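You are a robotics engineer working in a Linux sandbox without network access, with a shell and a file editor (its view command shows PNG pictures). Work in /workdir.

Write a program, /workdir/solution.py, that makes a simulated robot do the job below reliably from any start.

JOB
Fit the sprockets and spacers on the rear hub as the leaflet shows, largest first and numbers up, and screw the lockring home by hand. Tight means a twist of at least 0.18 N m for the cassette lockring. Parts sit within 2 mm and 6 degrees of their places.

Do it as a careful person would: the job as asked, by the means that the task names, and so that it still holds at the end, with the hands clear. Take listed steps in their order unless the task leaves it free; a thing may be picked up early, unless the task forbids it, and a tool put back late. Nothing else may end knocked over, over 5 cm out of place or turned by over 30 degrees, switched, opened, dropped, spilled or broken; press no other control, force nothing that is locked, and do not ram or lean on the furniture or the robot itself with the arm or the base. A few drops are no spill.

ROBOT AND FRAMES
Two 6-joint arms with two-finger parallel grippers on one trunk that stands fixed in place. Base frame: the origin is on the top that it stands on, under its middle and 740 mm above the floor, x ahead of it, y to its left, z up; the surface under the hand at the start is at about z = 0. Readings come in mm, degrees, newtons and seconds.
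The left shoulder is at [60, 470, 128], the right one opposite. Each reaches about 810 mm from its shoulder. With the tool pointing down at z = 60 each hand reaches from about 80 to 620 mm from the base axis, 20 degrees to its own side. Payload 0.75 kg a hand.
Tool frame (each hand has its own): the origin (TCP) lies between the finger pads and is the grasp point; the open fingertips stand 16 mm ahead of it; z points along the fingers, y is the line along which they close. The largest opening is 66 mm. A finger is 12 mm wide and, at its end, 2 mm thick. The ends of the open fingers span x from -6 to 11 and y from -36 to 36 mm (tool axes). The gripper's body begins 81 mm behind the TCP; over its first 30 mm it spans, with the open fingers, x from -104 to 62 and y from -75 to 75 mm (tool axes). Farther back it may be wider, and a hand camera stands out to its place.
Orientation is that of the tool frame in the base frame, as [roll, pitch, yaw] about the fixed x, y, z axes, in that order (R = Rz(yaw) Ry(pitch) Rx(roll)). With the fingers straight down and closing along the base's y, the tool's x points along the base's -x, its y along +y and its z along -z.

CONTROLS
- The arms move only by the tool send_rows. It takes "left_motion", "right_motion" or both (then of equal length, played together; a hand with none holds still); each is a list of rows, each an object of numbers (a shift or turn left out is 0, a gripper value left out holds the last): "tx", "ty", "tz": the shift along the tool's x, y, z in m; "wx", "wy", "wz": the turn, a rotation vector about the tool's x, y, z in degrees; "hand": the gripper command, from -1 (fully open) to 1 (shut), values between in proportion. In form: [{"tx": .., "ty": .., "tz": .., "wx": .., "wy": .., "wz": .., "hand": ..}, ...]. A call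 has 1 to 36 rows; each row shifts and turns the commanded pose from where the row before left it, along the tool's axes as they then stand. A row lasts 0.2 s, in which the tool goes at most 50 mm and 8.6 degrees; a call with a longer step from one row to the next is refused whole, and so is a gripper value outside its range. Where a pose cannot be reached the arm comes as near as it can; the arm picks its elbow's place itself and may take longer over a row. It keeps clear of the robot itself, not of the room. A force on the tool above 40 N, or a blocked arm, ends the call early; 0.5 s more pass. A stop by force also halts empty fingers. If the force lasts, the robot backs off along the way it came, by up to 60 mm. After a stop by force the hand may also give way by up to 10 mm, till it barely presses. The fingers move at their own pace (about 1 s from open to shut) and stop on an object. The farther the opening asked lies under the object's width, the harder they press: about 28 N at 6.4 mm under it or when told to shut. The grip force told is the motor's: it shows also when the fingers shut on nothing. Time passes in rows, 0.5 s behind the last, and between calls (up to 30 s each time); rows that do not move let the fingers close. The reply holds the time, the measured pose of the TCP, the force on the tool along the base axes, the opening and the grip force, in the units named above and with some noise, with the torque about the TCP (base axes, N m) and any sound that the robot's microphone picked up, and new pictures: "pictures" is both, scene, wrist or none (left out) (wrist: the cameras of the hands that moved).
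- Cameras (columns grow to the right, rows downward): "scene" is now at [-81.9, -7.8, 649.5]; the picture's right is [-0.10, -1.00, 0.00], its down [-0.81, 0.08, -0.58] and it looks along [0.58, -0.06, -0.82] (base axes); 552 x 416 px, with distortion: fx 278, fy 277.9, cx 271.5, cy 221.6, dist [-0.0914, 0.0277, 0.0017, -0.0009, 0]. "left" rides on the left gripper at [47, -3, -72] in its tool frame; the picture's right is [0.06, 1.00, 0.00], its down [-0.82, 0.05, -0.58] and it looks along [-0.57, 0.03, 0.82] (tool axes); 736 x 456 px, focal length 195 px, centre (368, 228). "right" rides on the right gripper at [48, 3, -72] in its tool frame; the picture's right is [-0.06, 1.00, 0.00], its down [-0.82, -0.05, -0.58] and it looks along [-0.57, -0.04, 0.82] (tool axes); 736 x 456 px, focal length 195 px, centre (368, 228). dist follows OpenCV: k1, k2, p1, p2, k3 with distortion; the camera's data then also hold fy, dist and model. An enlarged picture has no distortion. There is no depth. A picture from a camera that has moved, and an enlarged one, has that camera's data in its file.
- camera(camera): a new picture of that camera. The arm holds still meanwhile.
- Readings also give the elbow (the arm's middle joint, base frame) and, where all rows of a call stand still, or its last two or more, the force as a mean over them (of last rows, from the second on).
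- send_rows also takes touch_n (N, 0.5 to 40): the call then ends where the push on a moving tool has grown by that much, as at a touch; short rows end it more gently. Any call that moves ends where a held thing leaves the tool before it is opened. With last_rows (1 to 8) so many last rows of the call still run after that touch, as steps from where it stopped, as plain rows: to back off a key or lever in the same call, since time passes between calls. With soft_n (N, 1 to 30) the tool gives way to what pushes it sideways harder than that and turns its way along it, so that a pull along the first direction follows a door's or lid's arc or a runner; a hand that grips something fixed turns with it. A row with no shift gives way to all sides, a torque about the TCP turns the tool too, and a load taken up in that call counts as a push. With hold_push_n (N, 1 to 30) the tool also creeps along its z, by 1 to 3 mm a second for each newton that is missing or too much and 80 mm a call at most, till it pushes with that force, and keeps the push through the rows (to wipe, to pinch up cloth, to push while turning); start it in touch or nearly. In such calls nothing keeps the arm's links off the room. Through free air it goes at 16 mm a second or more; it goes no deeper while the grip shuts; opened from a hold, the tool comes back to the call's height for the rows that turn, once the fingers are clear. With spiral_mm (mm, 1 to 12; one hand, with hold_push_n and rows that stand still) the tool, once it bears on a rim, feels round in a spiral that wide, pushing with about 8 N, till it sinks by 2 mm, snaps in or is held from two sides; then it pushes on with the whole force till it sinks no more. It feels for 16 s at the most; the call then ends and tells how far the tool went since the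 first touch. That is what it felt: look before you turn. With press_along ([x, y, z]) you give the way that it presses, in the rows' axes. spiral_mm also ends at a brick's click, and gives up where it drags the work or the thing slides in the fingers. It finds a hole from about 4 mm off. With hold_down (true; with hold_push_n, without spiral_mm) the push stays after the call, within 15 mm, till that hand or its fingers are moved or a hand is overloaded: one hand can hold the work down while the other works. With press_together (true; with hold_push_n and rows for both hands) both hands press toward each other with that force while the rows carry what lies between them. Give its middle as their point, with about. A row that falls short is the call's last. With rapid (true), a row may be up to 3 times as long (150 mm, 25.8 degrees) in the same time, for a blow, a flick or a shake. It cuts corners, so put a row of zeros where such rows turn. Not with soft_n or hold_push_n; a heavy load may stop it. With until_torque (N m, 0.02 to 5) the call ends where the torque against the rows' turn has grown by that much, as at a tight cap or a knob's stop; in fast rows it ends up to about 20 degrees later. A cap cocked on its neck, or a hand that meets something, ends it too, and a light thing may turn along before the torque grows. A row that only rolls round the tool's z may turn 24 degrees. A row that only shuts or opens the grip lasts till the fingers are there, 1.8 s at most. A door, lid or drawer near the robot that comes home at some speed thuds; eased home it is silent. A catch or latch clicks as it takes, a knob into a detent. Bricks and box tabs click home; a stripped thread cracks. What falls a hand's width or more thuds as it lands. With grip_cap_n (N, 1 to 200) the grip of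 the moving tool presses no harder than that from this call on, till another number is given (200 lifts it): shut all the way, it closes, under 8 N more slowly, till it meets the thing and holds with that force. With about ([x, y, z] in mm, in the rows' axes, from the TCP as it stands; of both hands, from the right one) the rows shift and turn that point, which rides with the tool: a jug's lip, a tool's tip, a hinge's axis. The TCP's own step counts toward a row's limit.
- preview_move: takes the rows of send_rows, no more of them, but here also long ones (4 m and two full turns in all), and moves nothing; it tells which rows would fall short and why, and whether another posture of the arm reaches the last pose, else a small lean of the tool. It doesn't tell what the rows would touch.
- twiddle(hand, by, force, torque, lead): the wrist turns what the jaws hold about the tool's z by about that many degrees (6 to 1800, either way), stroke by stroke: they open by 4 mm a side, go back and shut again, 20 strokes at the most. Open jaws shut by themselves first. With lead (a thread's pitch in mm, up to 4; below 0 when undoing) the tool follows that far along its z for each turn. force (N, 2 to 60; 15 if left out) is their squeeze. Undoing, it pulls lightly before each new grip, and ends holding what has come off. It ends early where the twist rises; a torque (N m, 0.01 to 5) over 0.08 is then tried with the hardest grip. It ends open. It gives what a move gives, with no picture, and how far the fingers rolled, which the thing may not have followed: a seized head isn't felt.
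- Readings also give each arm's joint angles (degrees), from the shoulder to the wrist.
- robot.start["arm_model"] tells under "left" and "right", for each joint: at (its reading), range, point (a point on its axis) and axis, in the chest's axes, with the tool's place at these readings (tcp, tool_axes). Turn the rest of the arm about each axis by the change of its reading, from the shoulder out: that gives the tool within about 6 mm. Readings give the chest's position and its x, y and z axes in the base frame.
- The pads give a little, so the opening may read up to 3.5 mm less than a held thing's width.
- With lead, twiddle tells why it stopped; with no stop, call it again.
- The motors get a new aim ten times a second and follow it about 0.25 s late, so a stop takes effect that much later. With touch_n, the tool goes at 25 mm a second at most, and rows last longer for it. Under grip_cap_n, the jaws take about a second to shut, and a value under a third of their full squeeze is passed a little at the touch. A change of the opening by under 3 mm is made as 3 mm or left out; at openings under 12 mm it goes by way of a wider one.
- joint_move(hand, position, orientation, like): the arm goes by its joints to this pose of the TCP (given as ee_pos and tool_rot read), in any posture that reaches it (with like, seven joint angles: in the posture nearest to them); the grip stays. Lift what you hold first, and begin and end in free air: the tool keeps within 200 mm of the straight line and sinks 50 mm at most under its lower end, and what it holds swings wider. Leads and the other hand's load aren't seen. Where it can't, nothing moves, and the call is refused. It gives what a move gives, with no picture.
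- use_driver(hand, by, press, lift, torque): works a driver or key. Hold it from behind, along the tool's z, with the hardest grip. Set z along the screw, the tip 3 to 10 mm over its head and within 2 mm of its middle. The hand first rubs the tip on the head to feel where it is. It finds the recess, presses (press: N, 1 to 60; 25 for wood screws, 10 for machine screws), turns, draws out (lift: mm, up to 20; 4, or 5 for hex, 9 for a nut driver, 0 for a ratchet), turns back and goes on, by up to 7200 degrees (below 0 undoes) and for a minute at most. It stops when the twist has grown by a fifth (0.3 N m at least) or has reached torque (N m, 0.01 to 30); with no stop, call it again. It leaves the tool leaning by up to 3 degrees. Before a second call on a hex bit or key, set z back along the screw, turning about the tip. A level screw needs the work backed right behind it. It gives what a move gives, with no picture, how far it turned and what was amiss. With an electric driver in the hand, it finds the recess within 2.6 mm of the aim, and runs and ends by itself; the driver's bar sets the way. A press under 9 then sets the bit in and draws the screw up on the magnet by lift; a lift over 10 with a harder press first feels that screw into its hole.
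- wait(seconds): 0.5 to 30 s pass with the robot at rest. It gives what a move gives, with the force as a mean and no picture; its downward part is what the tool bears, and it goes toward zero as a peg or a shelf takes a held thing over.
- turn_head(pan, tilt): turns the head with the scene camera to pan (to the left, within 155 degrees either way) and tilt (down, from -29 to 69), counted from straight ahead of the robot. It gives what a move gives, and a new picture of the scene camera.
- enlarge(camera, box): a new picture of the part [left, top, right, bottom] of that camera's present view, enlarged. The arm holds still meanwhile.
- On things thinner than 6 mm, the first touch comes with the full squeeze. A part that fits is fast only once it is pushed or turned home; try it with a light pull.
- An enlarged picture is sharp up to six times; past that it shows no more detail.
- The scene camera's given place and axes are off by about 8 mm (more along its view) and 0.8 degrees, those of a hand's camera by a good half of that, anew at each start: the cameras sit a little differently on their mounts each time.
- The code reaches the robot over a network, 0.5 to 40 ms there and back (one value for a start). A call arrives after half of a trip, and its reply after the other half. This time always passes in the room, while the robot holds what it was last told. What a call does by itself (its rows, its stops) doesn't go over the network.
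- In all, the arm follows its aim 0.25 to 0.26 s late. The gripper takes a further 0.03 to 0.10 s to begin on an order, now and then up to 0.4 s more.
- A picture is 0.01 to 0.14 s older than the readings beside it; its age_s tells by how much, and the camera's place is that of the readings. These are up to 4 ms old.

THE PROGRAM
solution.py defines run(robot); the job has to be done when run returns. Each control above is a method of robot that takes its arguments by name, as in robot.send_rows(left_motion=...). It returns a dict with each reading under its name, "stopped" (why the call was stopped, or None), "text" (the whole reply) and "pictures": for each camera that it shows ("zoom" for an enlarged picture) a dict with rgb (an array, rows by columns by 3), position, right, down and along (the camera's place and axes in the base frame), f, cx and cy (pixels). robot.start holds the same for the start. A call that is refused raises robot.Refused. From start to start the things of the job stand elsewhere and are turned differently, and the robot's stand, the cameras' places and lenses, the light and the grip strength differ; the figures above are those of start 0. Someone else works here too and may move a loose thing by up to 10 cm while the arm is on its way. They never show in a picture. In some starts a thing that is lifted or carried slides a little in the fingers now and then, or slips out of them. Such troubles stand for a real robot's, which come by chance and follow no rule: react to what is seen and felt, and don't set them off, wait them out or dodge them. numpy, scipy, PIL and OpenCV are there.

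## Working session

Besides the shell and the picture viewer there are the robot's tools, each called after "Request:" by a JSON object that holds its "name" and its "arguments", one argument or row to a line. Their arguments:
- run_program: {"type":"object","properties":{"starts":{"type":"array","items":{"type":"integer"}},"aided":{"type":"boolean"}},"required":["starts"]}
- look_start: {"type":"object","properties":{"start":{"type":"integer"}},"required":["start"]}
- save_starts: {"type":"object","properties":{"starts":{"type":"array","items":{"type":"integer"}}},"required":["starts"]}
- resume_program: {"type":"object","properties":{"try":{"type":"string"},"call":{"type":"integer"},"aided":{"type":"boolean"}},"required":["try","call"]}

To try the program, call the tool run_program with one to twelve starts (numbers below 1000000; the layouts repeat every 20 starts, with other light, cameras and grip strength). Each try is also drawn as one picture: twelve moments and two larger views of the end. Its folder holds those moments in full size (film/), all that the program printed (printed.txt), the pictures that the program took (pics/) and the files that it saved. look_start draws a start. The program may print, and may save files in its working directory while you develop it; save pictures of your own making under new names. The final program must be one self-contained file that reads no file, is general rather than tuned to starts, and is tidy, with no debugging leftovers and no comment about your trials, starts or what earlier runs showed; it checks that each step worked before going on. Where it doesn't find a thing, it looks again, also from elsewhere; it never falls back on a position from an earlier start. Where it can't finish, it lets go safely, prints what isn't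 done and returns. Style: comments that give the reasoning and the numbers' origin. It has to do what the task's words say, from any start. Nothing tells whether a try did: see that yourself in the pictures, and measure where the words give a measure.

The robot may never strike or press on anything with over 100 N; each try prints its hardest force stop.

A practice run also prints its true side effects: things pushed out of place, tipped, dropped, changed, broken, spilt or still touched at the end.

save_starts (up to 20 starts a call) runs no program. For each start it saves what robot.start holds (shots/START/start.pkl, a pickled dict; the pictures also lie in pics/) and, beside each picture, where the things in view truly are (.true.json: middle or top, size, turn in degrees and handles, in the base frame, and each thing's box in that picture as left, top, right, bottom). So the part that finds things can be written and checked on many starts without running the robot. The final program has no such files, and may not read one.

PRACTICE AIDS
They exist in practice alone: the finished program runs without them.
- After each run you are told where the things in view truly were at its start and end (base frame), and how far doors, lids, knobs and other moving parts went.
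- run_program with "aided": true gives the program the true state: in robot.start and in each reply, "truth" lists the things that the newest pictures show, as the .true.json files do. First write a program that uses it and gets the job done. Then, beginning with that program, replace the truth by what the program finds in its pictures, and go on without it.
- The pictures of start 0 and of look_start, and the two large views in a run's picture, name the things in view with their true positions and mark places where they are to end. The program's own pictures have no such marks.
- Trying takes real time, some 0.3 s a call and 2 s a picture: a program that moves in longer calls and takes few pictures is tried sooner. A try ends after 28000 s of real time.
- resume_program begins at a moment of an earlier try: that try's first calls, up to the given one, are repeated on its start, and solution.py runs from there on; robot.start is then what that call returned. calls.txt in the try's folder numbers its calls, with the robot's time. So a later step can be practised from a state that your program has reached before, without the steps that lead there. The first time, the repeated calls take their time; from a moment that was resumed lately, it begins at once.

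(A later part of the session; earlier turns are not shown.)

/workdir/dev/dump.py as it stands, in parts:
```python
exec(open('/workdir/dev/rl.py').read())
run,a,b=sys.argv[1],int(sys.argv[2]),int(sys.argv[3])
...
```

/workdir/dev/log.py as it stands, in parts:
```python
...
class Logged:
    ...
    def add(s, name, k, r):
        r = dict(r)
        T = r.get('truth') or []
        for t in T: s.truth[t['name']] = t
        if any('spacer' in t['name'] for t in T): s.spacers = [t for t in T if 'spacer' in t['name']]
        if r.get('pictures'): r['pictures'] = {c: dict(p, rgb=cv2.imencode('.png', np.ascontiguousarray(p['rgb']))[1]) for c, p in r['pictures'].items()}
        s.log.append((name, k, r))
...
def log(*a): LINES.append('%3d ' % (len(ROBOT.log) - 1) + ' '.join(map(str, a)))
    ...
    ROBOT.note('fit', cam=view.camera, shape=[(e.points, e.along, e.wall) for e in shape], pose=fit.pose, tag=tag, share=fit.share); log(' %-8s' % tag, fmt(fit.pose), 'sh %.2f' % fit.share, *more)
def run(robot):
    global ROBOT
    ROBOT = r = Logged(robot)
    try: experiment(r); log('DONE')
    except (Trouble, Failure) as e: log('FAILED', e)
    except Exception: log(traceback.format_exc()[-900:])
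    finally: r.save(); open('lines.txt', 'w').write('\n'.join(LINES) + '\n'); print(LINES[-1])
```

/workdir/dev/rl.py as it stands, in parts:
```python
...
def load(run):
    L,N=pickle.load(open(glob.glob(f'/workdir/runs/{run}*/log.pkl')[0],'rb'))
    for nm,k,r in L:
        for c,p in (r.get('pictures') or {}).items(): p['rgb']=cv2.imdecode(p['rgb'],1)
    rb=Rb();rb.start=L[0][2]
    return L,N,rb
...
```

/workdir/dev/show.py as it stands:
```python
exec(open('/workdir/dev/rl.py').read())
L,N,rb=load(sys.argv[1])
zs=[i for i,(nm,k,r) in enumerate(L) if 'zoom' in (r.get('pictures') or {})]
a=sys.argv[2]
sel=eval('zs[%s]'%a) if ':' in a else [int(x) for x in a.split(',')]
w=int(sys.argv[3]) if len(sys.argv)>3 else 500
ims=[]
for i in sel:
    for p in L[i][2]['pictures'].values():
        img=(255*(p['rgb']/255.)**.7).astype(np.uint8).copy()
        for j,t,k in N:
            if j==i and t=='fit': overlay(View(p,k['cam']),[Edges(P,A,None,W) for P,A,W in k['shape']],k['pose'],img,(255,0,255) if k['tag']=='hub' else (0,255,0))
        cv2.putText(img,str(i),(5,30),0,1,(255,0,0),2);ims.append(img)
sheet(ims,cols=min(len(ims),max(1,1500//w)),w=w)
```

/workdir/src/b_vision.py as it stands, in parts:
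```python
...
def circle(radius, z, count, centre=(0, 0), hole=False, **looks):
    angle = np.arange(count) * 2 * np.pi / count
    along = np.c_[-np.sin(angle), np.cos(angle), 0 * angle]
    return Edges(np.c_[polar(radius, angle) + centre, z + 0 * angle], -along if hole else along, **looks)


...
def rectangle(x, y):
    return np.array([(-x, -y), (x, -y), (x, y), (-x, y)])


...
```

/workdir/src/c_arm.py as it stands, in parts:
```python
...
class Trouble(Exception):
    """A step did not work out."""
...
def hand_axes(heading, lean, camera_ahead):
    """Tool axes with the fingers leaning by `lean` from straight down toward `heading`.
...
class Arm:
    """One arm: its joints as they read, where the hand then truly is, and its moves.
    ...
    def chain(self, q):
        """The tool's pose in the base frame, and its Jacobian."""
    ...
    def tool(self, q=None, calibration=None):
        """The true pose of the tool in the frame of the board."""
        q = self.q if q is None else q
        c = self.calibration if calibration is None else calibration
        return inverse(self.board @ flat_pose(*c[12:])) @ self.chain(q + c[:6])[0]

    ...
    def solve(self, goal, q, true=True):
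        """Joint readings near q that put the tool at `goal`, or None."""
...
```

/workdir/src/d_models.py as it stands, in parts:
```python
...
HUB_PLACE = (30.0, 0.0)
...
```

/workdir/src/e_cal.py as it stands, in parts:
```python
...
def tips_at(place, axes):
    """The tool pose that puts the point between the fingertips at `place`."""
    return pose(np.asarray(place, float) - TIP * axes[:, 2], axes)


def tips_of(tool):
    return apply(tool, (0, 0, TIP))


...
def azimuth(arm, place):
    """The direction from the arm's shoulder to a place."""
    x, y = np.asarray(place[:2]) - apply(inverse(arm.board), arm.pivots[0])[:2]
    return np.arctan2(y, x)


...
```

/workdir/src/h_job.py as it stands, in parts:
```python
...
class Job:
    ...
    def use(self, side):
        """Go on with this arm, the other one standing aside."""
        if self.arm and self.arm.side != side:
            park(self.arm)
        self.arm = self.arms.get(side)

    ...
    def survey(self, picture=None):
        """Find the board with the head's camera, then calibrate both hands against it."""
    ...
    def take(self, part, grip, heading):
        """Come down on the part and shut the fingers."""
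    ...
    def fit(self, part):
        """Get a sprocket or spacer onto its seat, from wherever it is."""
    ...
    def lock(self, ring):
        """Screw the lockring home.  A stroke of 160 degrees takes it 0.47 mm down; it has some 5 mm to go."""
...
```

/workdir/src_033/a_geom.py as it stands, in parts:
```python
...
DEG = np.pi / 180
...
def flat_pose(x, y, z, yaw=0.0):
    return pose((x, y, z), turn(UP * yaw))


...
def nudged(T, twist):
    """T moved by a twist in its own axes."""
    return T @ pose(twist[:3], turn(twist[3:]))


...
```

```bash
cd /workdir && cat > dev/replay.py <<'P'
# replay(run, upto): plays a logged run into the present code; returns the Job as it stood
exec(open('/workdir/dev/rl.py').read())
exec(open('/workdir/dev/log.py').read().split('def run(robot)')[0])
class Stop(BaseException): pass
class Replay:
    def __init__(s,L,upto): s.L=L; s.start=L[0][2]; s.i=0; s.upto=upto; s.Refused=KeyError
    def __getattr__(s,name):
        def f(**k):
            s.i+=1
            if s.i>s.upto or s.L[s.i][0]!=name: raise Stop((s.i,name,s.L[min(s.i,len(s.L)-1)][0]))
            return s.L[s.i][2]
        return f
def replay(run,upto,verbose=True):
    global ROBOT
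    L,N,rb=load(run); ROBOT=r=Logged(Replay(L,upto)); r.add=lambda n,k,x,add=r.add:(add(n,k,dict(x,pictures=None)))
    job=Job(r); *stack,ring=job.parts
    init=Trouble.__init__
    def spy(s,*a):
        if verbose: print(len(r.log)-1,a,[f.name for f in traceback.extract_stack()[2:-1]])
        Exception.__init__(s,*a)
    Trouble.__init__=spy
    try:
        job.survey(r.start['pictures']['scene'])
        for p in stack: job.fit(p)
        job.lock(ring)
    except Stop as e: print('stopped',e)
    except Failure as e: print('failure',e)
    return job,L
P
cat > /tmp/t.py <<'P'
exec(open('/workdir/dev/replay.py').read())
job,L=replay(sys.argv[1],int(sys.argv[2]))
a=job.arm; print(a.side,a.q/DEG,a.limits.T/DEG,a.calibration[:6]/DEG,tips_of(a.tool()))
P
(python3 /tmp/t.py 039_start35 292 > /tmp/o35 2>&1 &  python3 /tmp/t.py 039_start26 193 > /tmp/o26 2>&1; wait); cat /tmp/o35 /tmp/o26; nproc; sed -n '/== .*lockr/,$p' runs/039_start23/lines.txt | cut -c1-170 | head -30
```

```text
290 ('the left arm cannot reach that far',) ['lock', 'start_ring', 'travel']
291 ('the lockring cannot be brought back',) ['lock', 'free', 'put_back']
292 ('the lockring cannot be brought back',) ['lock', 'free', 'put_back']
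stopped (293, 'send_rows', 'send_rows')
left [65.31 27.86 56.05  1.79 97.26 84.7 ] [[-175. -104.    2. -175. -105. -175.]
 [ 175.   70.  178.  175.  126.  175.]] [-0.02  0.09 -0.33 -1.32  0.28  0.44] [-82.49   3.77 181.66]
191 ('the left arm cannot reach that far',) ['fit', 'fetch', 'put_back', 'travel']
192 ('the left arm cannot reach that far',) ['fit', 'free', 'put_back', 'travel']
193 ('the left arm cannot reach that far',) ['fit', 'free', 'put_back', 'travel']
stopped (194, 'send_rows', 'send_rows')
left [  48.81   23.62   66.01    5.92   78.41 -131.89] [[-175. -104.    2. -175. -105. -175.]
 [ 175.   70.  178.  175.  126.  175.]] [-0.21 -0.09 -0.26  2.75 -2.15  2.01] [ 40.65 -10.53 175.98]
2
290 ==  lockring TRUE (-82 0 37 y0 t0)
295  located  [-81.27 0.41 29.95 | -0.2 -0.1 0.0] sh 0.81
305  held     [-81.20 -0.71 30.43 | -0.0 -0.4 0.0] sh 0.84 moved [ 0.07 -1.12  0.43 -0.04 -0.38 -0.  ] 38.0
305    grip: depth -2.9 tilt 0.3 38.0
305 TROUBLE the lockring sits badly in the fingers
306  held     [-81.27 -0.72 30.50 | -0.1 -0.2 0.0] sh 0.83 moved [-0.07 -0.02  0.07 -0.01  0.18  0.  ] 38.0
310 --  lockring TRUE (-82 0 37 y0 t0)
313  located  [-80.99 -0.10 29.95 | -0.2 0.0 0.0] sh 0.83
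324  held     [-80.57 -1.10 30.33 | -0.2 -0.5 0.0] sh 0.89 moved [ 0.42 -1.    0.33 -0.19 -0.53  0.  ] 37.6
324    grip: depth -2.8 tilt 0.4 37.6
324 TROUBLE the lockring sits badly in the fingers
325  held     [-80.57 -1.13 30.34 | -0.3 -0.5 0.0] sh 0.87 moved [ 0.   -0.03  0.01 -0.11 -0.02  0.  ] 37.6
329 --  lockring TRUE (-81 -1 37 y0 t0)
332  located  [-81.14 -0.99 29.99 | -0.1 -0.0 -0.0] sh 0.85
342  held     [-80.70 -1.04 30.36 | -0.1 -0.5 -0.0] sh 0.87 moved [ 0.44 -0.05  0.36 -0.13 -0.54  0.  ] 38.0
342    grip: depth -2.7 tilt 0.3 38.0
342 TROUBLE the lockring sits badly in the fingers
343  held     [-80.72 -1.06 30.37 | -0.2 -0.5 -0.0] sh 0.84 moved [-0.02 -0.02  0.02 -0.07  0.02 -0.  ] 38.0
347 --  lockring TRUE (-82 -2 37 y1 t0)
350  located  [-82.31 -1.66 30.48 | 0.1 -0.0 0.0] sh 0.49
350  anyhow   [-82.05 -1.59 30.07 | -0.5 -0.0 0.0] sh 0.89 TRUE (-82 -2 37 y1 t0)
360  held     [-81.71 -1.48 30.34 | -0.4 -0.4 0.0] sh 0.80 moved [ 0.34  0.1   0.27  0.17 -0.32  0.  ] 38.0
360    grip: depth -2.6 tilt 0.3 38.0
363  held     [-86.63 6.42 164.69 | 2.3 2.1 -0.8] sh 0.84 moved [-0.22  0.06  0.37  0.34  0.28 -0.  ] 38.0
366  held     [32.12 0.27 160.01 | -0.3 -0.8 0.1] sh 0.76 moved [ 0.41 -0.01 -0.3  -0.09 -0.8  -0.  ] 38.0
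372   down  [0.12 -0.42 -0.79 | -0.8 -0.0 -0.3] [  4.  -10.3   4.7]
373   turned  -160 [ 3.  -9.3  1.3] [0.21, 0.17, 0.03] 38.0
377 --  lockring TRUE (31 1 158 y202 t0)
378  hub      [30.74 0.94 152.99 | -0.0 0.0 0.1] sh 0.47
378  ring     [30.32 0.85 151.69 | -0.2 -0.4 -0.0] sh 0.79
```

View /tmp/a.png

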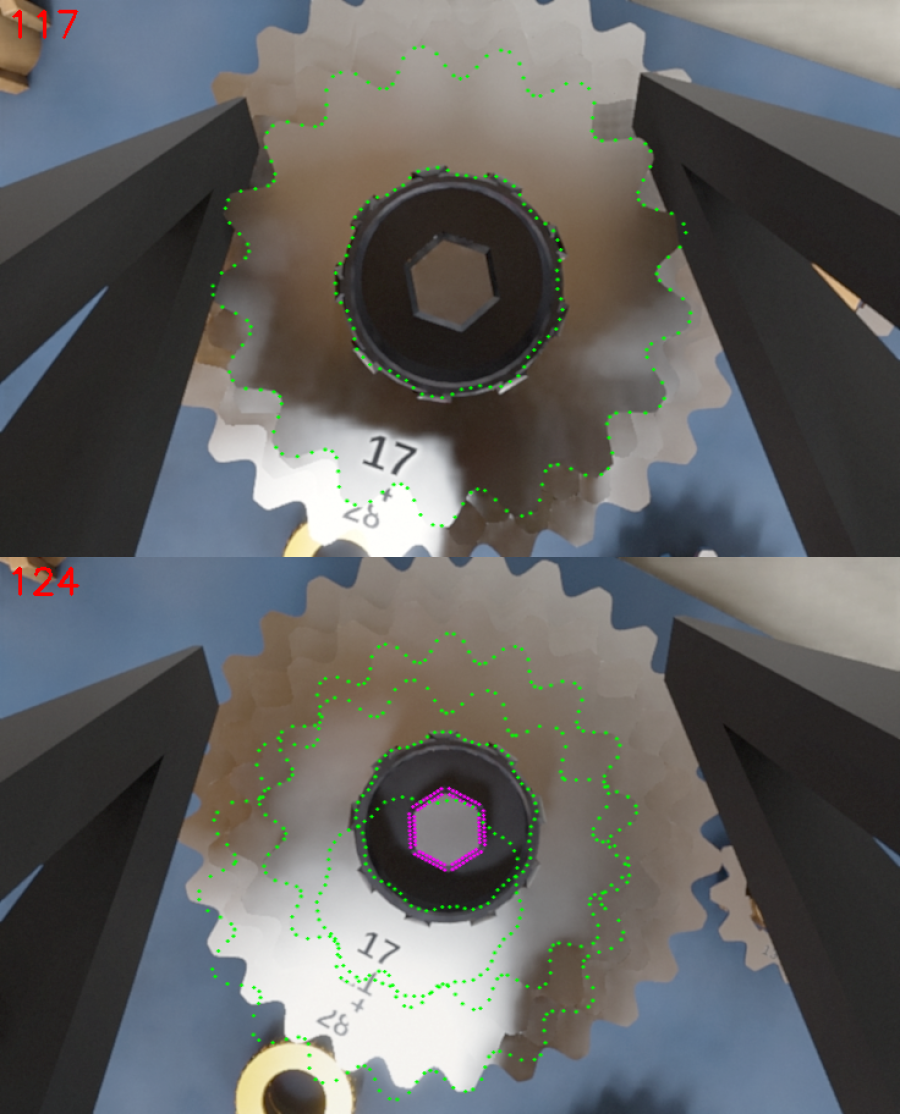

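```bash
cd /workdir && cat > /tmp/t.py <<'P'
exec(open('/workdir/dev/rl.py').read())
L,N,rb=load('039_start35')
for side in ('left','right'):
  a=Arm(rb,side)
  for b in ((240,20),(290,20),(340,20),(340,70),(340,-30),(390,20)):
    a.board=flat_pose(*b,0); out=[]
    for z in (158,168,180):
        g=tips_at((30,0,z),hand_axes(azimuth(a,HUB_PLACE)+75*DEG,0,False))
        q=a.solve(g,np.r_[a.q0[0],0,80*DEG,0,80*DEG,0])
        out.append(None if q is None else np.round(q/DEG))
    print(side,b,*out)
a=Arm(rb,'left'); a.board=flat_pose(340,70,0)
P
python3 /tmp/t.py; sed -n '/== .*15-t/,$p' runs/039_start26/lines.txt | cut -c1-170 | sed -n '50,80p'; sed -n '/== .*lockr/,$p' runs/039_start35/lines.txt | cut -c1-170 | sed -n '38,100p'
```

```text
left (240, 20) [65. 29. 59.  0. 92. 75.] [65. 29. 57.  0. 94. 75.] [65. 29. 54.  0. 97. 75.]
left (290, 20) [60. 35. 48.  0. 97. 75.] [60. 36. 45.  0. 99. 75.] [ 60.  37.  41.   0. 102.  75.]
left (340, 20) [ 55.  46.  28.   0. 106.  75.] [ 55.  49.  21.   0. 110.  75.] None
left (340, 70) [52. 31. 55.  0. 94. 75.] [52. 32. 52.  0. 96. 75.] [52. 32. 49.  0. 99. 75.]
left (340, -30) None None None
left (390, 20) None None None
right (240, 20) [ 67.  40.  40.  -0. 100. -75.] [ 67.  41.  37.  -0. 103. -75.] [ 67.  42.  32.  -0. 106. -75.]
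right (290, 20) None None None
right (340, 20) None None None
right (340, 70) None None None
right (340, -30) [ 55.  42.  36.  -0. 102. -75.] [ 55.  43.  32.  -0. 105. -75.] [ 55.  45.  26.  -0. 109. -75.]
right (390, 20) None None None
237   stray grip left [-8.62 -23.87 13.34 | 0.0 147.0 180.0] heading 0 merit 0.7
241  anyhow   [57.59 16.31 142.07 | -18.5 29.4 2.1] sh 0.86 TRUE (58 17 143 y7 t35)
249   taken 14.2 [-1.4  0.8  1.8] [0.90 -0.12 0.66 | 0.1 0.0 -0.3]
251  held     [66.83 24.29 160.01 | -20.6 29.1 3.0] sh 0.88 moved [-0.13  0.8  -2.25 -2.08 -0.3   0.49] 12.5
251 TROUBLE the left arm cannot reach that far
252  held     [66.92 24.27 160.08 | -20.6 29.0 3.0] sh 0.92 moved [ 0.04 -0.05  0.1  -0.01 -0.05 -0.02] 12.5
252   free: the left arm cannot reach that far
253  held     [67.02 24.16 160.14 | -20.6 29.0 3.0] sh 0.88 moved [ 0.06 -0.14  0.06  0.   -0.01  0.  ] 12.5
253   free: the left arm cannot reach that far
256 --  15-tooth sprocket TRUE (155 58 17 y8 t150)
260  hub      [31.35 1.23 153.00 | -0.0 0.0 -0.0] sh 0.75
260  SEATED   [31.55 0.81 151.36 | 0.2 -0.1 0.7] sh 0.04 142
260  anyhow   [17.26 0.69 152.19 | -31.7 -6.7 123.9] sh 0.15 TRUE (155 58 17 y8 t150)
263    change [ -1. 155.] 94
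263    change [ 32. 122.] 58
263    change [ 53. 203.] 55
263    change [ 83. 167.] 49
268  anyhow   [35.65 172.83 67.47 | -29.1 34.6 -27.6] sh 0.09 TRUE (155 58 17 y8 t150)
269  anyhow   [27.32 170.40 62.00 | -42.5 0.1 9.9] sh 0.10 TRUE (155 58 17 y8 t150)
275  anyhow   [-64.54 -114.91 31.04 | -1.9 3.4 6.8] sh 0.16 TRUE (155 58 17 y8 t150)
276  anyhow   [-64.51 -114.76 31.00 | -0.3 1.7 5.3] sh 0.16 TRUE (155 58 17 y8 t150)
282  anyhow   [41.87 155.48 61.36 | -8.8 -38.0 14.4] sh 0.06 TRUE (155 58 17 y8 t150)
283  anyhow   [44.41 158.08 62.39 | 1.3 -42.0 94.7] sh 0.08 TRUE (155 58 17 y8 t150)
287  anyhow   [41.51 180.93 62.62 | 43.9 -2.9 115.6] sh 0.12 TRUE (155 58 17 y8 t150)
288  anyhow   [45.61 177.81 59.83 | 2.5 -30.2 12.1] sh 0.11 TRUE (155 58 17 y8 t150)
292  anyhow   [47.52 172.31 68.47 | -10.1 -31.0 53.8] sh 0.14 TRUE (155 58 17 y8 t150)
293  anyhow   [51.95 173.59 68.97 | -31.0 10.4 -28.3] sh 0.16 TRUE (155 58 17 y8 t150)
297  anyhow   [-7.64 0.88 36.78 | 4.7 -12.3 114.6] sh 0.23 TRUE (155 58 17 y8 t150)
298  anyhow   [8.67 23.81 30.97 | -8.4 10.4 17.4] sh 0.13 TRUE (155 58 17 y8 t150)
302  anyhow   [-1.43 34.09 28.54 | 6.6 12.3 34.5] sh 0.12 TRUE (155 58 17 y8 t150)
303  anyhow   [38.55 44.19 145.62 | 13.6 -14.9 66.6] sh 0.22 TRUE (155 58 17 y8 t150)
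341  held     [-84.26 8.95 49.88 | 0.5 -3.2 -0.1] sh 0.80 moved [ 0.02 -0.19 -0.04 -1.83 -0.99  0.  ] 37.6
345  held     [-81.29 1.41 57.49 | 2.6 2.6 -48.6] sh 0.92 moved [-0.96  0.08  0.05 -0.21  3.87  4.8 ] 37.6
347   put back [0.88 -0.52 0.07 | 0.1 -0.0 -0.3]
350 --  lockring TRUE (-81 -1 37 y-54 t0)
355  located  [-78.00 4.00 30.00 | 0.0 0.0 0.0] sh 0.00
355  anyhow   [-68.77 -8.73 28.74 | 3.1 2.8 -0.0] sh 0.01 TRUE (-39 -55 37 y-53 t0)
359    change [-37. -52.] 137
359    change [-13. 158.] 91
359    change [  5. 128.] 71
359    change [  41. -181.] 65
364  anyhow   [-39.44 -54.20 31.01 | 3.8 0.4 7.2] sh 0.73 TRUE (-39 -55 37 y-53 t0)
364   stray grip right [-0.05 0.00 25.78 | 0.0 162.0 0.0] heading 15 merit 0.7
370  anyhow   [-38.45 -54.97 29.92 | 0.8 -0.6 6.6] sh 0.72 TRUE (-39 -55 37 y-53 t0)
375   taken 37.6 [-0.8 -1.   4.4] [-0.52 -0.41 -0.42 | -0.0 -0.2 0.0]
377  held     [-39.19 -56.88 49.05 | 0.6 -1.6 6.7] sh 0.71 moved [ 1.27 -0.7  -0.66 -0.06 -1.56 -0.  ] 37.6
381  held     [-82.23 -1.21 56.44 | 0.3 0.0 -16.3] sh 0.68 moved [-0.15 -0.27  0.15  0.16  0.12  0.  ] 37.6
383   put back [0.43 0.84 0.46 | -0.1 -0.1 -0.0]
386 --  lockring TRUE (-82 1 37 y-75 t0)
393  located  [-81.95 0.84 29.70 | -0.1 0.1 -0.0] sh 0.83
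400  held     [-82.45 2.44 30.13 | 0.0 0.0 -0.0] sh 0.84 moved [-0.5   1.6   0.13  0.03  0.04  0.  ] 37.6
400    grip: depth -0.3 tilt 0.3 37.6
403  held     [-85.94 4.56 169.26 | 1.3 0.3 -5.4] sh 0.84 moved [-0.35  0.24 -0.07  0.57 -0.36 -4.4 ] 37.6
403 TROUBLE the left arm cannot reach that far
404  held     [-86.05 4.35 169.50 | 0.9 0.4 -1.0] sh 0.77 moved [-0.1  -0.21  0.24 -0.42  0.16 -0.  ] 37.6
404   free: the lockring cannot be brought back
405  held     [-85.99 4.20 169.66 | 0.9 0.5 -0.6] sh 0.83 moved [ 0.05 -0.15  0.16 -0.2  -0.14  0.  ] 37.6
405   free: the lockring cannot be brought back
408 --  lockring TRUE (-86 0 37 y-78 t0)
411  located  [-85.33 -0.09 29.89 | -0.1 0.0 -0.0] sh 0.85
416  held     [-85.45 0.22 30.17 | 0.0 -0.2 -0.0] sh 0.89 moved [-0.12  0.3   0.17  0.04 -0.19 -0.  ] 37.6
416    grip: depth 0.0 tilt 0.3 37.6
419  held     [-86.16 2.66 172.51 | 1.2 0.2 -0.1] sh 0.76 moved [ 0.06  0.35  0.03  0.61  0.   -0.  ] 37.6
419 TROUBLE the left arm cannot reach that far
420  held     [-86.20 2.63 172.54 | 1.0 0.4 -0.1] sh 0.77 moved [-0.04 -0.03  0.03 -0.12  0.11 -0.  ] 37.6
420   free: the lockring cannot be brought back
421  held     [-85.99 2.68 172.46 | 1.3 0.1 0.4] sh 0.84 moved [ 0.21  0.04 -0.08  0.72 -0.39 -0.  ] 37.6
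421   free: the lockring cannot be brought back
424 --  lockring TRUE (-65 -46 37 y-73 t180)
427  located  [-78.00 3.00 30.00 | 0.0 0.0 0.0] sh 0.00
427  anyhow   [-75.01 -16.51 31.77 | 0.3 3.8 0.0] sh 0.10 TRUE (-65 -46 37 y-73 t180)
431    change [-64. -46.] 119
431    change [-13. 158.] 92
431    change [  5. 128.] 72
431    change [  41. -181.] 65
436  anyhow   [-61.92 -44.61 28.69 | 8.3 -11.3 11.7] sh 0.52 TRUE (-65 -46 37 y-73 t180)
436   stray grip left [-6.33 0.00 23.74 | 0.0 162.0 180.0] heading 315 merit 0.6
440  anyhow   [-64.90 -46.76 24.87 | -6.9 2.6 14.0] sh 0.59 TRUE (-65 -46 37 y-73 t180)
440   stray grip right [-8.62 0.00 22.34 | 0.0 147.0 180.0] heading 75 merit 0.6
446  anyhow   [-63.96 -46.15 23.17 | -2.2 -3.7 14.5] sh 0.73 TRUE (-65 -46 37 y-73 t180)
446   stray grip right [-6.33 0.00 23.74 | 0.0 162.0 180.0] heading 75 merit 0.7
448  anyhow   [-64.26 -45.27 23.04 | 3.4 -0.9 14.3] sh 0.65 TRUE (-65 -46 37 y-73 t180)
453   taken 37.4 [-0.6 -0.6  3.9] [0.32 0.82 -0.03 | -0.2 -0.0 -0.0]
455  held     [-65.91 -48.52 43.17 | 3.9 2.4 14.4] sh 0.49 moved [0.05 0.13 0.37 1.7  2.82 0.01] 37.4
460  held     [-82.67 1.10 56.24 | -0.8 5.4 -68.5] sh 0.72 moved [-0.15 -1.01 -1.52 -5.42  1.45 -0.01] 37.6
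462   put back [-0.35 0.24 -0.68 | 0.3 -0.3 0.3]
465 --  lockring TRUE (-83 0 37 y206 t180)
471  located  [-82.94 -0.12 30.36 | 0.1 -0.1 0.0] sh 0.31
471  anyhow   [-82.66 -0.21 23.53 | -1.0 -0.2 -1.5] sh 0.69 TRUE (-83 0 37 y206 t180)
480  held     [-82.13 -0.26 23.68 | -0.1 -0.3 -1.5] sh 0.70 moved [ 0.53 -0.04  0.15  0.88 -0.02 -0.  ] 37.6
480    grip: depth -1.9 tilt 1.0 37.6
483  held     [-79.02 2.82 163.65 | 1.1 1.3 -13.4] sh 0.66 moved [-0.69  0.38  0.32  0.37  0.62 -4.44] 37.6
486  held     [31.56 1.89 154.47 | 0.3 -0.0 -1.8] sh 0.65 moved [-0.21  0.18 -0.12 -0.01 -0.23  0.  ] 37.6
490   down  [-0.22 -2.00 0.79 | -0.6 -0.0 0.1] [  7.7 -11.8   8.7]
```

```bash
cd /workdir && grep -l "turned" runs/*/lines.txt runs/*/printed.txt 2>/dev/null; python3 dev/dump.py 039_start23 294 304; cat dev/dump.py; python3 - <<'P'
import pickle,glob,numpy as np
np.set_printoptions(precision=2,suppress=True,linewidth=190)
for f in sorted(glob.glob('/workdir/runs/039*/log.pkl')):
    L,N=pickle.load(open(f,'rb')); s=L[0][2]; m=s['arm_model']['left']
    print(f[14:26],s['chest position'],np.array(s['chest axes'])[0],np.array(m['point'])[0])
P
```

```text
runs/033_start20/lines.txt
runs/033_start21/lines.txt
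runs/033_start27/lines.txt
runs/035_start30/lines.txt
runs/039_start22/lines.txt
runs/039_start23/lines.txt
runs/039_start29/lines.txt
runs/039_start35/lines.txt
runs/039_start41/lines.txt
runs/039_start48/lines.txt
294 l 8 cmd [  -1.9    2.5 -113. ] at [-81.1  -4.9  65.7] [-179.1, 2.6, -166.2] 48.4 [1.0, -1.9, 3.1]  
295 enlarge
296 l 3 cmd [ 2.3  0.5 -1.8] at [-80.5  -5.3  63.5] [-179.1, 2.6, -166.3] 48.4 [0.4, -1.6, 2.0]  
297 l 9 cmd [ -0.5   0.4 -17.2] at [-81.6  -5.6  45. ] [-179.1, 2.2, -166.5] 48.4 [0.5, -1.0, 2.7]  
298 l 3 cmd [1.  0.6 7. ] at [-80.8  -3.9  43.7] [-179.4, 2.3, -166.6] 48.4 [0.6, -5.9, 1.6]  
299 l 6 cmd [ -2.2  -0.8 -15.4] at [-79.4  -5.8  38.4] [-178.5, 2.6, -166.4] 48.4 [0.3, -0.5, 5.7]  
300 l 4 cmd [-2.   1.3 -2.3] at [-79.7  -4.6  37.9] [-178.8, 2.7, -166.7] 48.4 [-0.4, 2.5, 7.3]  
301 l 4 cmd [-0.6 -2.4  0.2] at [-80.   -4.7  38.1] [-178.9, 2.6, -166.6] 48.4 [-0.9, 5.7, 7.3]  
302 l 4 cmd [-1.   0.8 -3.4] at [-79.6  -6.3  38.3] [-178.7, 2.6, -166.0] 48.4 [-0.5, 3.7, 11.4]  
303 l 4 cmd [-1.2  1.9 -3. ] at [-79.6  -6.2  38.3] [-178.7, 2.6, -166.2] 48.4 [-0.8, 4.2, 15.9]  
exec(open('/workdir/dev/rl.py').read())
run,a,b=sys.argv[1],int(sys.argv[2]),int(sys.argv[3])
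L,N,rb=load(run); prev={}
B=[np.array(t['centre'])*[1,1,0] for nm,k,r in L[:1] for t in r.get('truth') or [] if 'board' in t['name']]; B=B[0] if B else 0
for i in range(a,min(b,len(L))):
    nm,k,r=L[i]
    if nm!='send_rows': print(i,nm); continue
    side=[x for x in k if 'motion' in x][0].split('_')[0]
    R=Rotation.from_euler('xyz',r[side+'_tool_rot'],degrees=True).as_matrix()
    rows=k[side+'_motion']; s=R@np.array([sum(x.get(c,0) for x in rows) for c in ('tx','ty','tz')])*1000
    p=np.array(r[side+'_ee_pos'])+16*R[:,2]-B
    print(i,side[0],len(rows),'cmd',s.round(1),'at',p.round(1),r[side+'_tool_rot'],r[side+'_opening'],r[side+'_force'],(r['stopped'] or '')[-60:], [l for l in r['text'].split('\n') if 'sound' in l or 'heard' in l] or '')
039_start22/ [0.3, -0.1, 128.0] [1. 0. 0.] [ 60. 470. -48.]
039_start23/ [0.0, -0.0, 128.1] [1. 0. 0.] [ 60. 470. -48.]
039_start24/ [-0.2, -0.1, 128.0] [1. 0. 0.] [ 60. 470. -48.]
039_start26/ [0.1, -0.0, 127.9] [1. 0. 0.] [ 60. 470. -48.]
039_start29/ [-0.0, 0.0, 128.2] [1. 0. 0.] [ 60. 470. -48.]
039_start35/ [-0.1, 0.2, 128.0] [1. 0. 0.] [ 60. 470. -48.]
039_start41/ [0.1, 0.1, 128.2] [1. 0. 0.] [ 60. 470. -48.]
039_start48/ [-0.2, 0.0, 128.1] [1. 0. 0.] [ 60. 470. -48.]
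```

```bash
cd /workdir && ls runs/039_start23/film | head -20; python3 - <<'P'
import cv2,glob
fs=sorted(glob.glob('/workdir/runs/039_start23/film/*'))
im=cv2.imread(fs[8]); print(im.shape, fs[8])
P
cat runs/039_start23/calls.txt | sed -n '295,305p'
```

```text
00_0s.png
01_43s.png
02_74s.png
03_108s.png
04_139s.png
05_197s.png
06_246s.png
07_345s.png
08_431s.png
09_598s.png
10_700s.png
11_815s.png
(400, 640, 3) /workdir/runs/039_start23/film/08_431s.png
295 513.5 s enlarge
296 514.7 s send_rows
297 517.0 s send_rows
298 518.1 s send_rows
299 519.9 s send_rows
300 521.2 s send_rows
301 522.5 s send_rows
302 523.8 s send_rows
303 525.1 s send_rows
304 527.2 s send_rows
305 527.3 s enlarge
```

View /workdir/runs/039_start23/film.png

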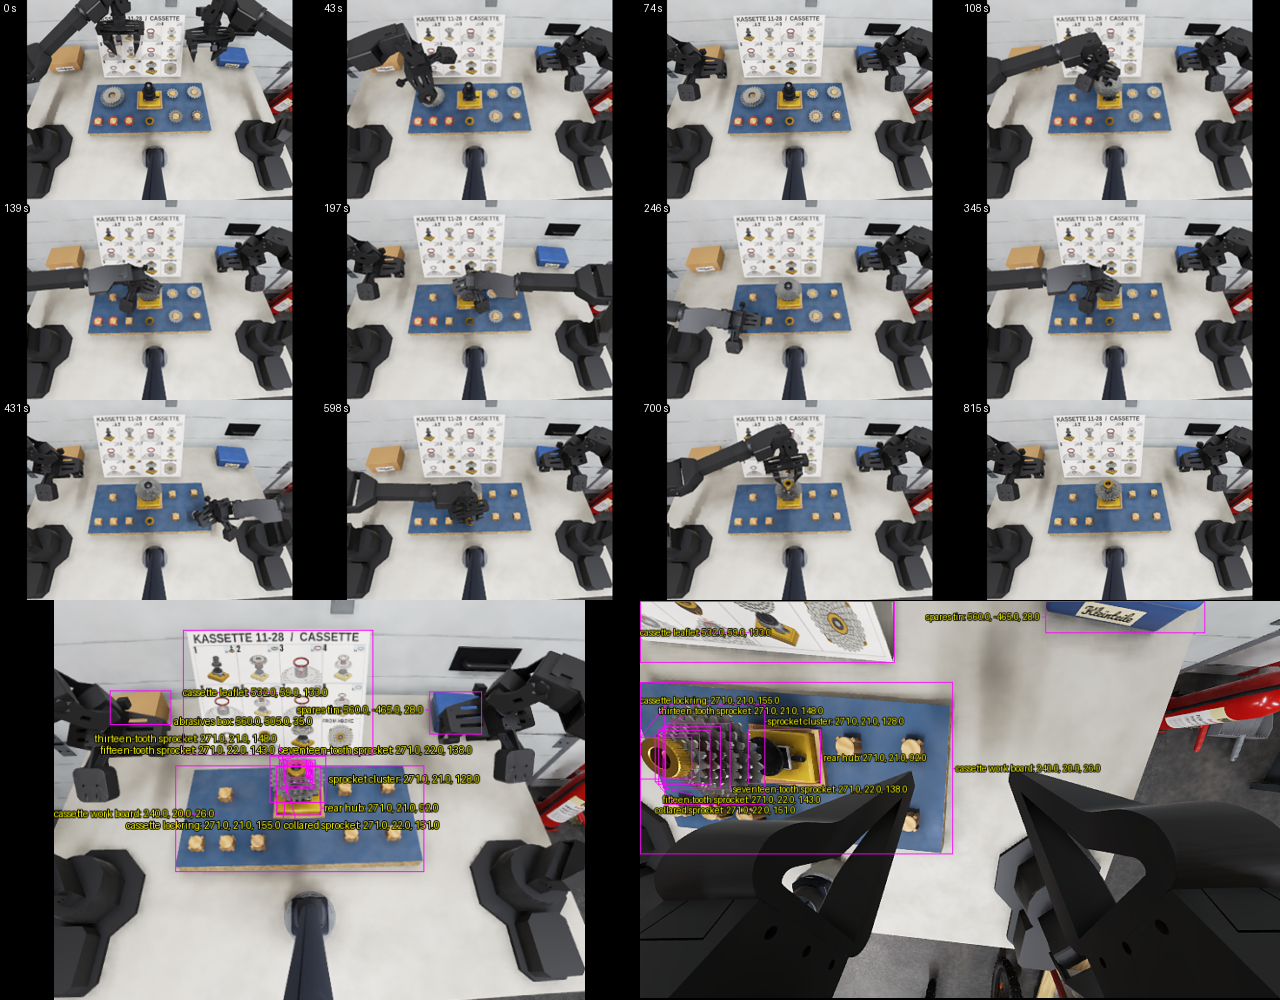

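```bash
cd /workdir && python3 - <<'P'
import cv2,glob,numpy as np
fs=sorted(glob.glob('/workdir/runs/039_start23/film/*'))
g=lambda i,x,y,w=160,h=130:cv2.resize((255*(cv2.imread(fs[i])[y:y+h,x:x+w]/255.)**.55).astype(np.uint8),(640,520),interpolation=cv2.INTER_CUBIC)
cv2.imwrite('/tmp/a.png',np.vstack([np.hstack([g(6,110,190),g(0,230,0)]),np.hstack([g(8,380,180),g(10,240,50)])]))
P
```

```text
(no output)
```

View /tmp/a.png

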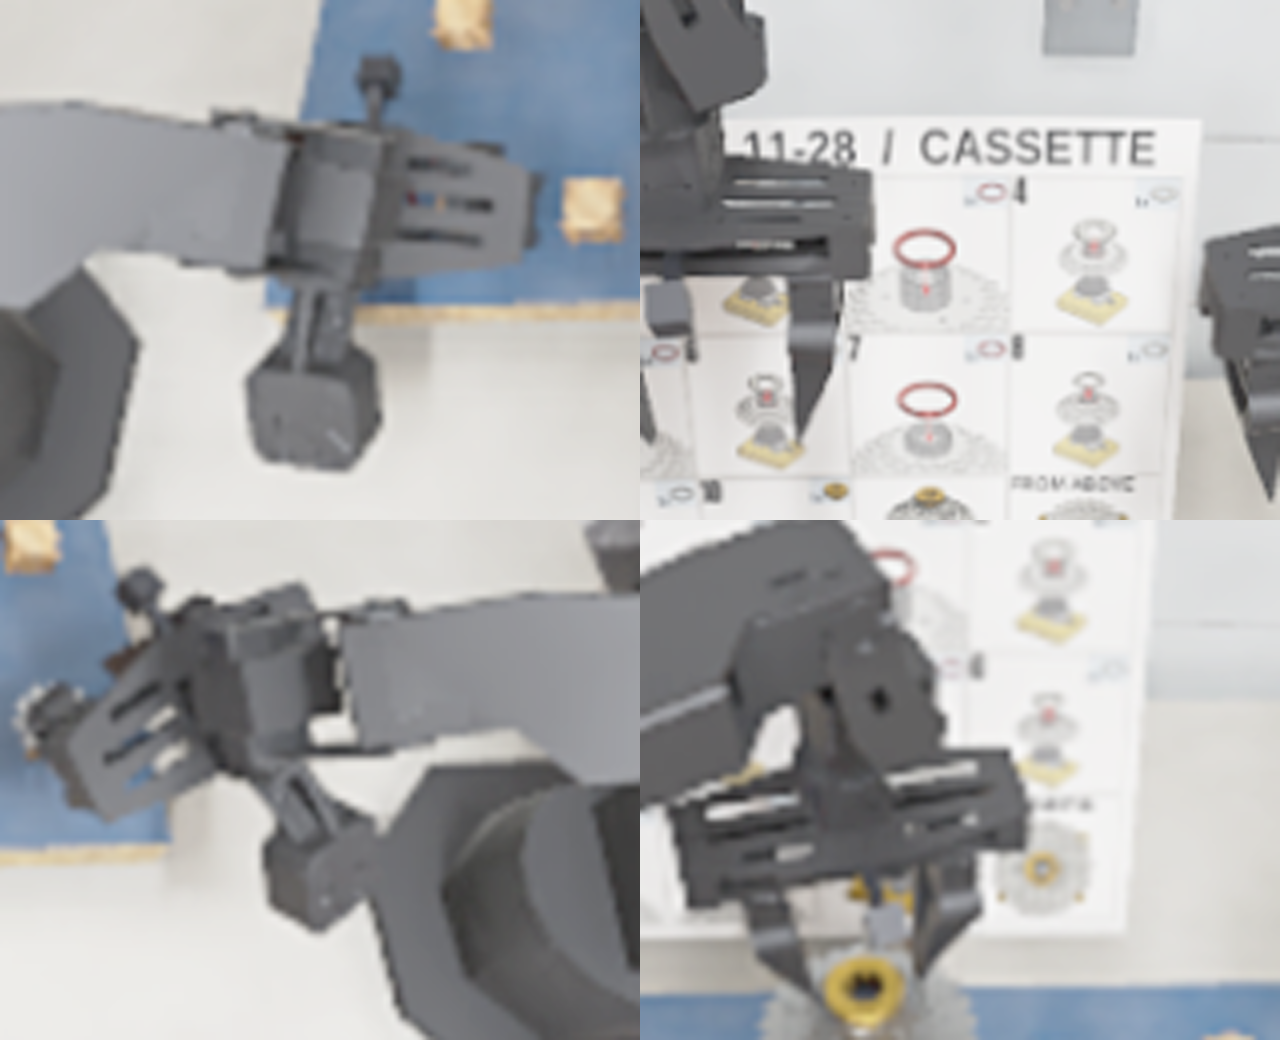

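```bash
cd /workdir && python3 dev/dump.py 039_start26 165 180; python3 dev/show.py 039_start26 166,174,179,183 740
```

```text
165 r 6 cmd [-0.2 -0.2 -9.8] at [ 30.    0.2 162.2] [-178.4, -36.7, 17.0] 61.8 [5.8, 12.3, 1.7]  
166 enlarge
167 r 9 cmd [  1.7  -0.5 -15.4] at [ 31.2   0.3 153.6] [-178.2, -37.3, 16.7] 61.8 [2.1, 4.9, 1.3]  
168 r 8 cmd [ 6.4  2.1 -8.2] at [ 32.4   0.5 152.1] [-179.3, -36.9, 17.6] 61.8 [-9.0, -16.5, 0.9]  
169 r 6 cmd [1.8 0.4 0. ] at [ 32.6   0.5 151.8] [-179.3, -35.8, 17.7] 61.8 [-10.1, -18.7, 0.7]  
170 r 6 cmd [1.7 0.1 0. ] at [ 33.5   0.8 151.4] [-179.6, -34.4, 17.6] 61.8 [-8.4, -15.6, 1.0]  
171 r 6 cmd [ 1.1 -0.3  0. ] at [ 33.6   0.8 151.2] [-179.6, -32.7, 17.4] 61.8 [-11.4, -21.3, 1.2]  
172 r 6 cmd [ 0.9 -0.5  0. ] at [ 34.9   0.9 150.2] [-179.5, -31.1, 17.1] 61.8 [-10.1, -19.5, -2.1]  
173 r 17 cmd [-8.1  1.5 -1.7] at [ 34.8   0.6 148. ] [-179.5, -29.8, 16.8] 61.8 [-6.7, -14.6, -3.2]  
174 enlarge
175 r 3 cmd [ 1.9 -1.1  7.8] at [ 35.9   1.4 154.7] [-179.0, -30.1, 16.4] 61.8 [0.5, 0.9, 1.9]  
176 r 4 cmd [0. 0. 0.] at [ 35.8   1.2 154.6] [-179.1, -30.1, 16.4] 65.9 [-3.5, -8.5, -2.2]  
177 r 7 cmd [ 0.4  1.  26.3] at [ 35.7   0.3 179.3] [-179.0, -30.0, 16.0] 65.9 [-4.3, -10.5, -3.4]  
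178 r 5 cmd [ 0.1 -4.9  9.4] at [ 33.3   0.7 174.8] [-179.2, -28.4, 24.7] 65.9 [7.3, 16.1, 3.7]  
179 enlarge
```

```bash
cd /workdir && ls dev; grep -l "moment" dev/*.py /tmp/*.py; cat > /tmp/t.py <<'P'
exec(open('/workdir/dev/rl.py').read())
import matplotlib; matplotlib.use('Agg'); import matplotlib.pyplot as plt
fig,ax=plt.subplots(4,6,figsize=(18,11))
for row,(run,side) in enumerate((('039_start26','right'),('039_start26','left'),('039_start22','right'),('039_start41','left'))):
    L,N,rb=load(run); a=Arm(rb,side); C=a.reading.copy(); E=[];TAU=[]
    for nm,k,r in L[1:]:
        if nm!='send_rows' or side+'_motion' not in k: continue
        for x in k[side+'_motion']: C=nudged(C,np.array([x.get(c,0) for c in ('tx','ty','tz','wx','wy','wz')])*[1000,1000,1000,DEG,DEG,DEG])
        a.take(r); qc=a.solve(C,a.q,true=False)
        if qc is None: continue
        J=a.chain(a.q)[1]; w=np.r_[np.array(r[side+'_force'])/1000,r[side+'_moment']]
        E.append((qc-a.q)/DEG); TAU.append(J.T@w)
    E=np.array(E);TAU=np.array(TAU)
    for j in range(6): ax[row,j].scatter(E[:,j],TAU[:,j],c=np.arange(len(E)),s=8)
plt.tight_layout(); plt.savefig('/tmp/a.png',dpi=80)
P
python3 /tmp/t.py
```

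```text
att.py
ba.py
base.py
base2.py
bias.py
board0.py
common.py
dims.py
dump.py
e1.py
e2.py
e3.py
e4.py
e5.py
ed.py
finger.py
finger2.py
fitarm.py
hubprof.py
inhand.py
kin.py
log.py
mont.py
none.py
par.json
replay.py
res.py
rl.py
rl_old.py
show.py
stat.py
stations.py
t1.py
t17.py
t2.py
t3.py
t4.py
vis.py
x1.py
x10.py
x11.py
x12.py
x13.py
x14.py
x15.py
x16.py
x17.py
x18.py
x19.py
x2.py
x3.py
x4.py
x5.py
x6.py
x7.py
x8.py
x9.py
dev/x11.py
dev/x12.py
/tmp/fr.pyTraceback (most recent call last):
  File "/tmp/t.py", line 2, in <module>
    import matplotlib; matplotlib.use('Agg'); import matplotlib.pyplot as plt
    ^^^^^^^^^^^^^^^^^
ModuleNotFoundError: No module named 'matplotlib'
```

```bash
cd /workdir && cat /tmp/fr.py | head -30; cat > dev/plot.py <<'P'
def scatter(x,y,w=300,h=250,title='',c=None,xl=None,yl=None):
    im=np.full((h,w,3),255,np.uint8); x=np.asarray(x);y=np.asarray(y)
    xl=xl or (np.percentile(x,1),np.percentile(x,99)); yl=yl or (np.percentile(y,1),np.percentile(y,99))
    u=20+(x-xl[0])/(xl[1]-xl[0]+1e-9)*(w-40); v=h-20-(y-yl[0])/(yl[1]-yl[0]+1e-9)*(h-40)
    for i,(a,b) in enumerate(zip(u,v)):
        t=i/len(x) if c is None else c[i]; cv2.circle(im,(int(np.clip(a,0,w)),int(np.clip(b,0,h))),2,(int(255*t),60,int(255*(1-t))),-1)
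    cv2.putText(im,'%s x %.2f..%.2f y %.2f..%.2f'%(title,*xl,*yl),(3,12),0,.4,(0,0,0),1); cv2.rectangle(im,(0,0),(w-1,h-1),(0,0,0)); return im
def grid(rows): cv2.imwrite('/tmp/a.png',np.vstack([np.hstack(r) for r in rows])[...,::-1])
P
cat > /tmp/t.py <<'P'
exec(open('/workdir/dev/rl.py').read());exec(open('/workdir/dev/plot.py').read())
rows=[]
for row,(run,side) in enumerate((('039_start26','right'),('039_start26','left'),('039_start22','right'),('039_start41','left'))):
    L,N,rb=load(run); a=Arm(rb,side); C=a.reading.copy(); E=[];TAU=[]
    for nm,k,r in L[1:]:
        if nm!='send_rows' or side+'_motion' not in k: continue
        for x in k[side+'_motion']: C=nudged(C,np.array([x.get(c,0) for c in ('tx','ty','tz','wx','wy','wz')])*[1000,1000,1000,DEG,DEG,DEG])
        a.take(r); qc=a.solve(C,a.q,true=False)
        if qc is None: continue
        J=a.chain(a.q)[1]; w=np.r_[np.array(r[side+'_force'])/1000,r[side+'_moment']]
        E.append((qc-a.q)/DEG); TAU.append(J.T@w)
    E=np.array(E);TAU=np.array(TAU)
    rows.append([scatter(E[:,j],TAU[:,j],270,title=str(j)) for j in range(6)])
grid(rows)
P
python3 /tmp/t.py
```

```text
exec(open('/workdir/dev/rl.py').read())
def series(run,side):
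    L,N=pickle.load(open(glob.glob(f'/workdir/runs/{run}*/log.pkl')[0],'rb'))
    for p in L[0][2]['pictures'].values(): p['rgb']=cv2.imdecode(p['rgb'],1)
    rb=Rb();rb.start=L[0][2]
    a=Arm(rb,side); out=[]; cmd=a.chain(a.q)[0]; qc=a.q.copy()
    for i,(nm,k,r) in enumerate(L):
        if nm!='send_rows' or side+'_motion' not in k: continue
        q0=a.q.copy(); qc0=qc.copy(); path=[qc]
        for x in k[side+'_motion']:
            cmd=nudged(cmd,np.array([x.get(c,0) for c in ('tx','ty','tz','wx','wy','wz')])*[1000,1000,1000,DEG,DEG,DEG])
            s=a.solve(cmd,qc,true=False); qc=qc if s is None else s; path.append(qc)
        a.take(r)
        if r['stopped']: cmd=a.chain(a.q)[0]; qc=a.q.copy()
        J=a.chain(a.q)[1]; tau=J.T@np.r_[np.array(r[side+'_force'])/1000,r[side+'_moment']]
        out.append(dict(i=i,q=a.q.copy(),dq=a.q-q0,e=qc-a.q,dc=qc-qc0,tau=tau,open=a.opening,gf=r[side+'_gripper_force'],n=len(path)-1,path=np.array(path)))
    return out
if __name__=='__main__':
  for run in ('035_start23','035_start26','035_start30','033_start20','033_start21','033_start27','033_start35'):
    for side in ('left','right'):
        S=[s for s in series(run,side) if s['gf']<3]
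        dq=np.array([s['dq'] for s in S]);t=np.array([s['tau'] for s in S]);e=np.array([s['e'] for s in S])
        f=[];l=[];sd=[]
        for j in range(6):
            p=dq[:,j]>1*DEG;m=dq[:,j]<-1*DEG
            f.append((np.median(t[p,j])-np.median(t[m,j]))/2);l.append((np.median(e[p,j])-np.median(e[m,j]))/2/DEG)
            sd.append(np.median(np.abs(np.r_[t[p,j]-np.median(t[p,j]),t[m,j]-np.median(t[m,j])])))
        print(run,side[0],'fric',np.array(f),'mad',np.array(sd),'lag',np.array(l))
```

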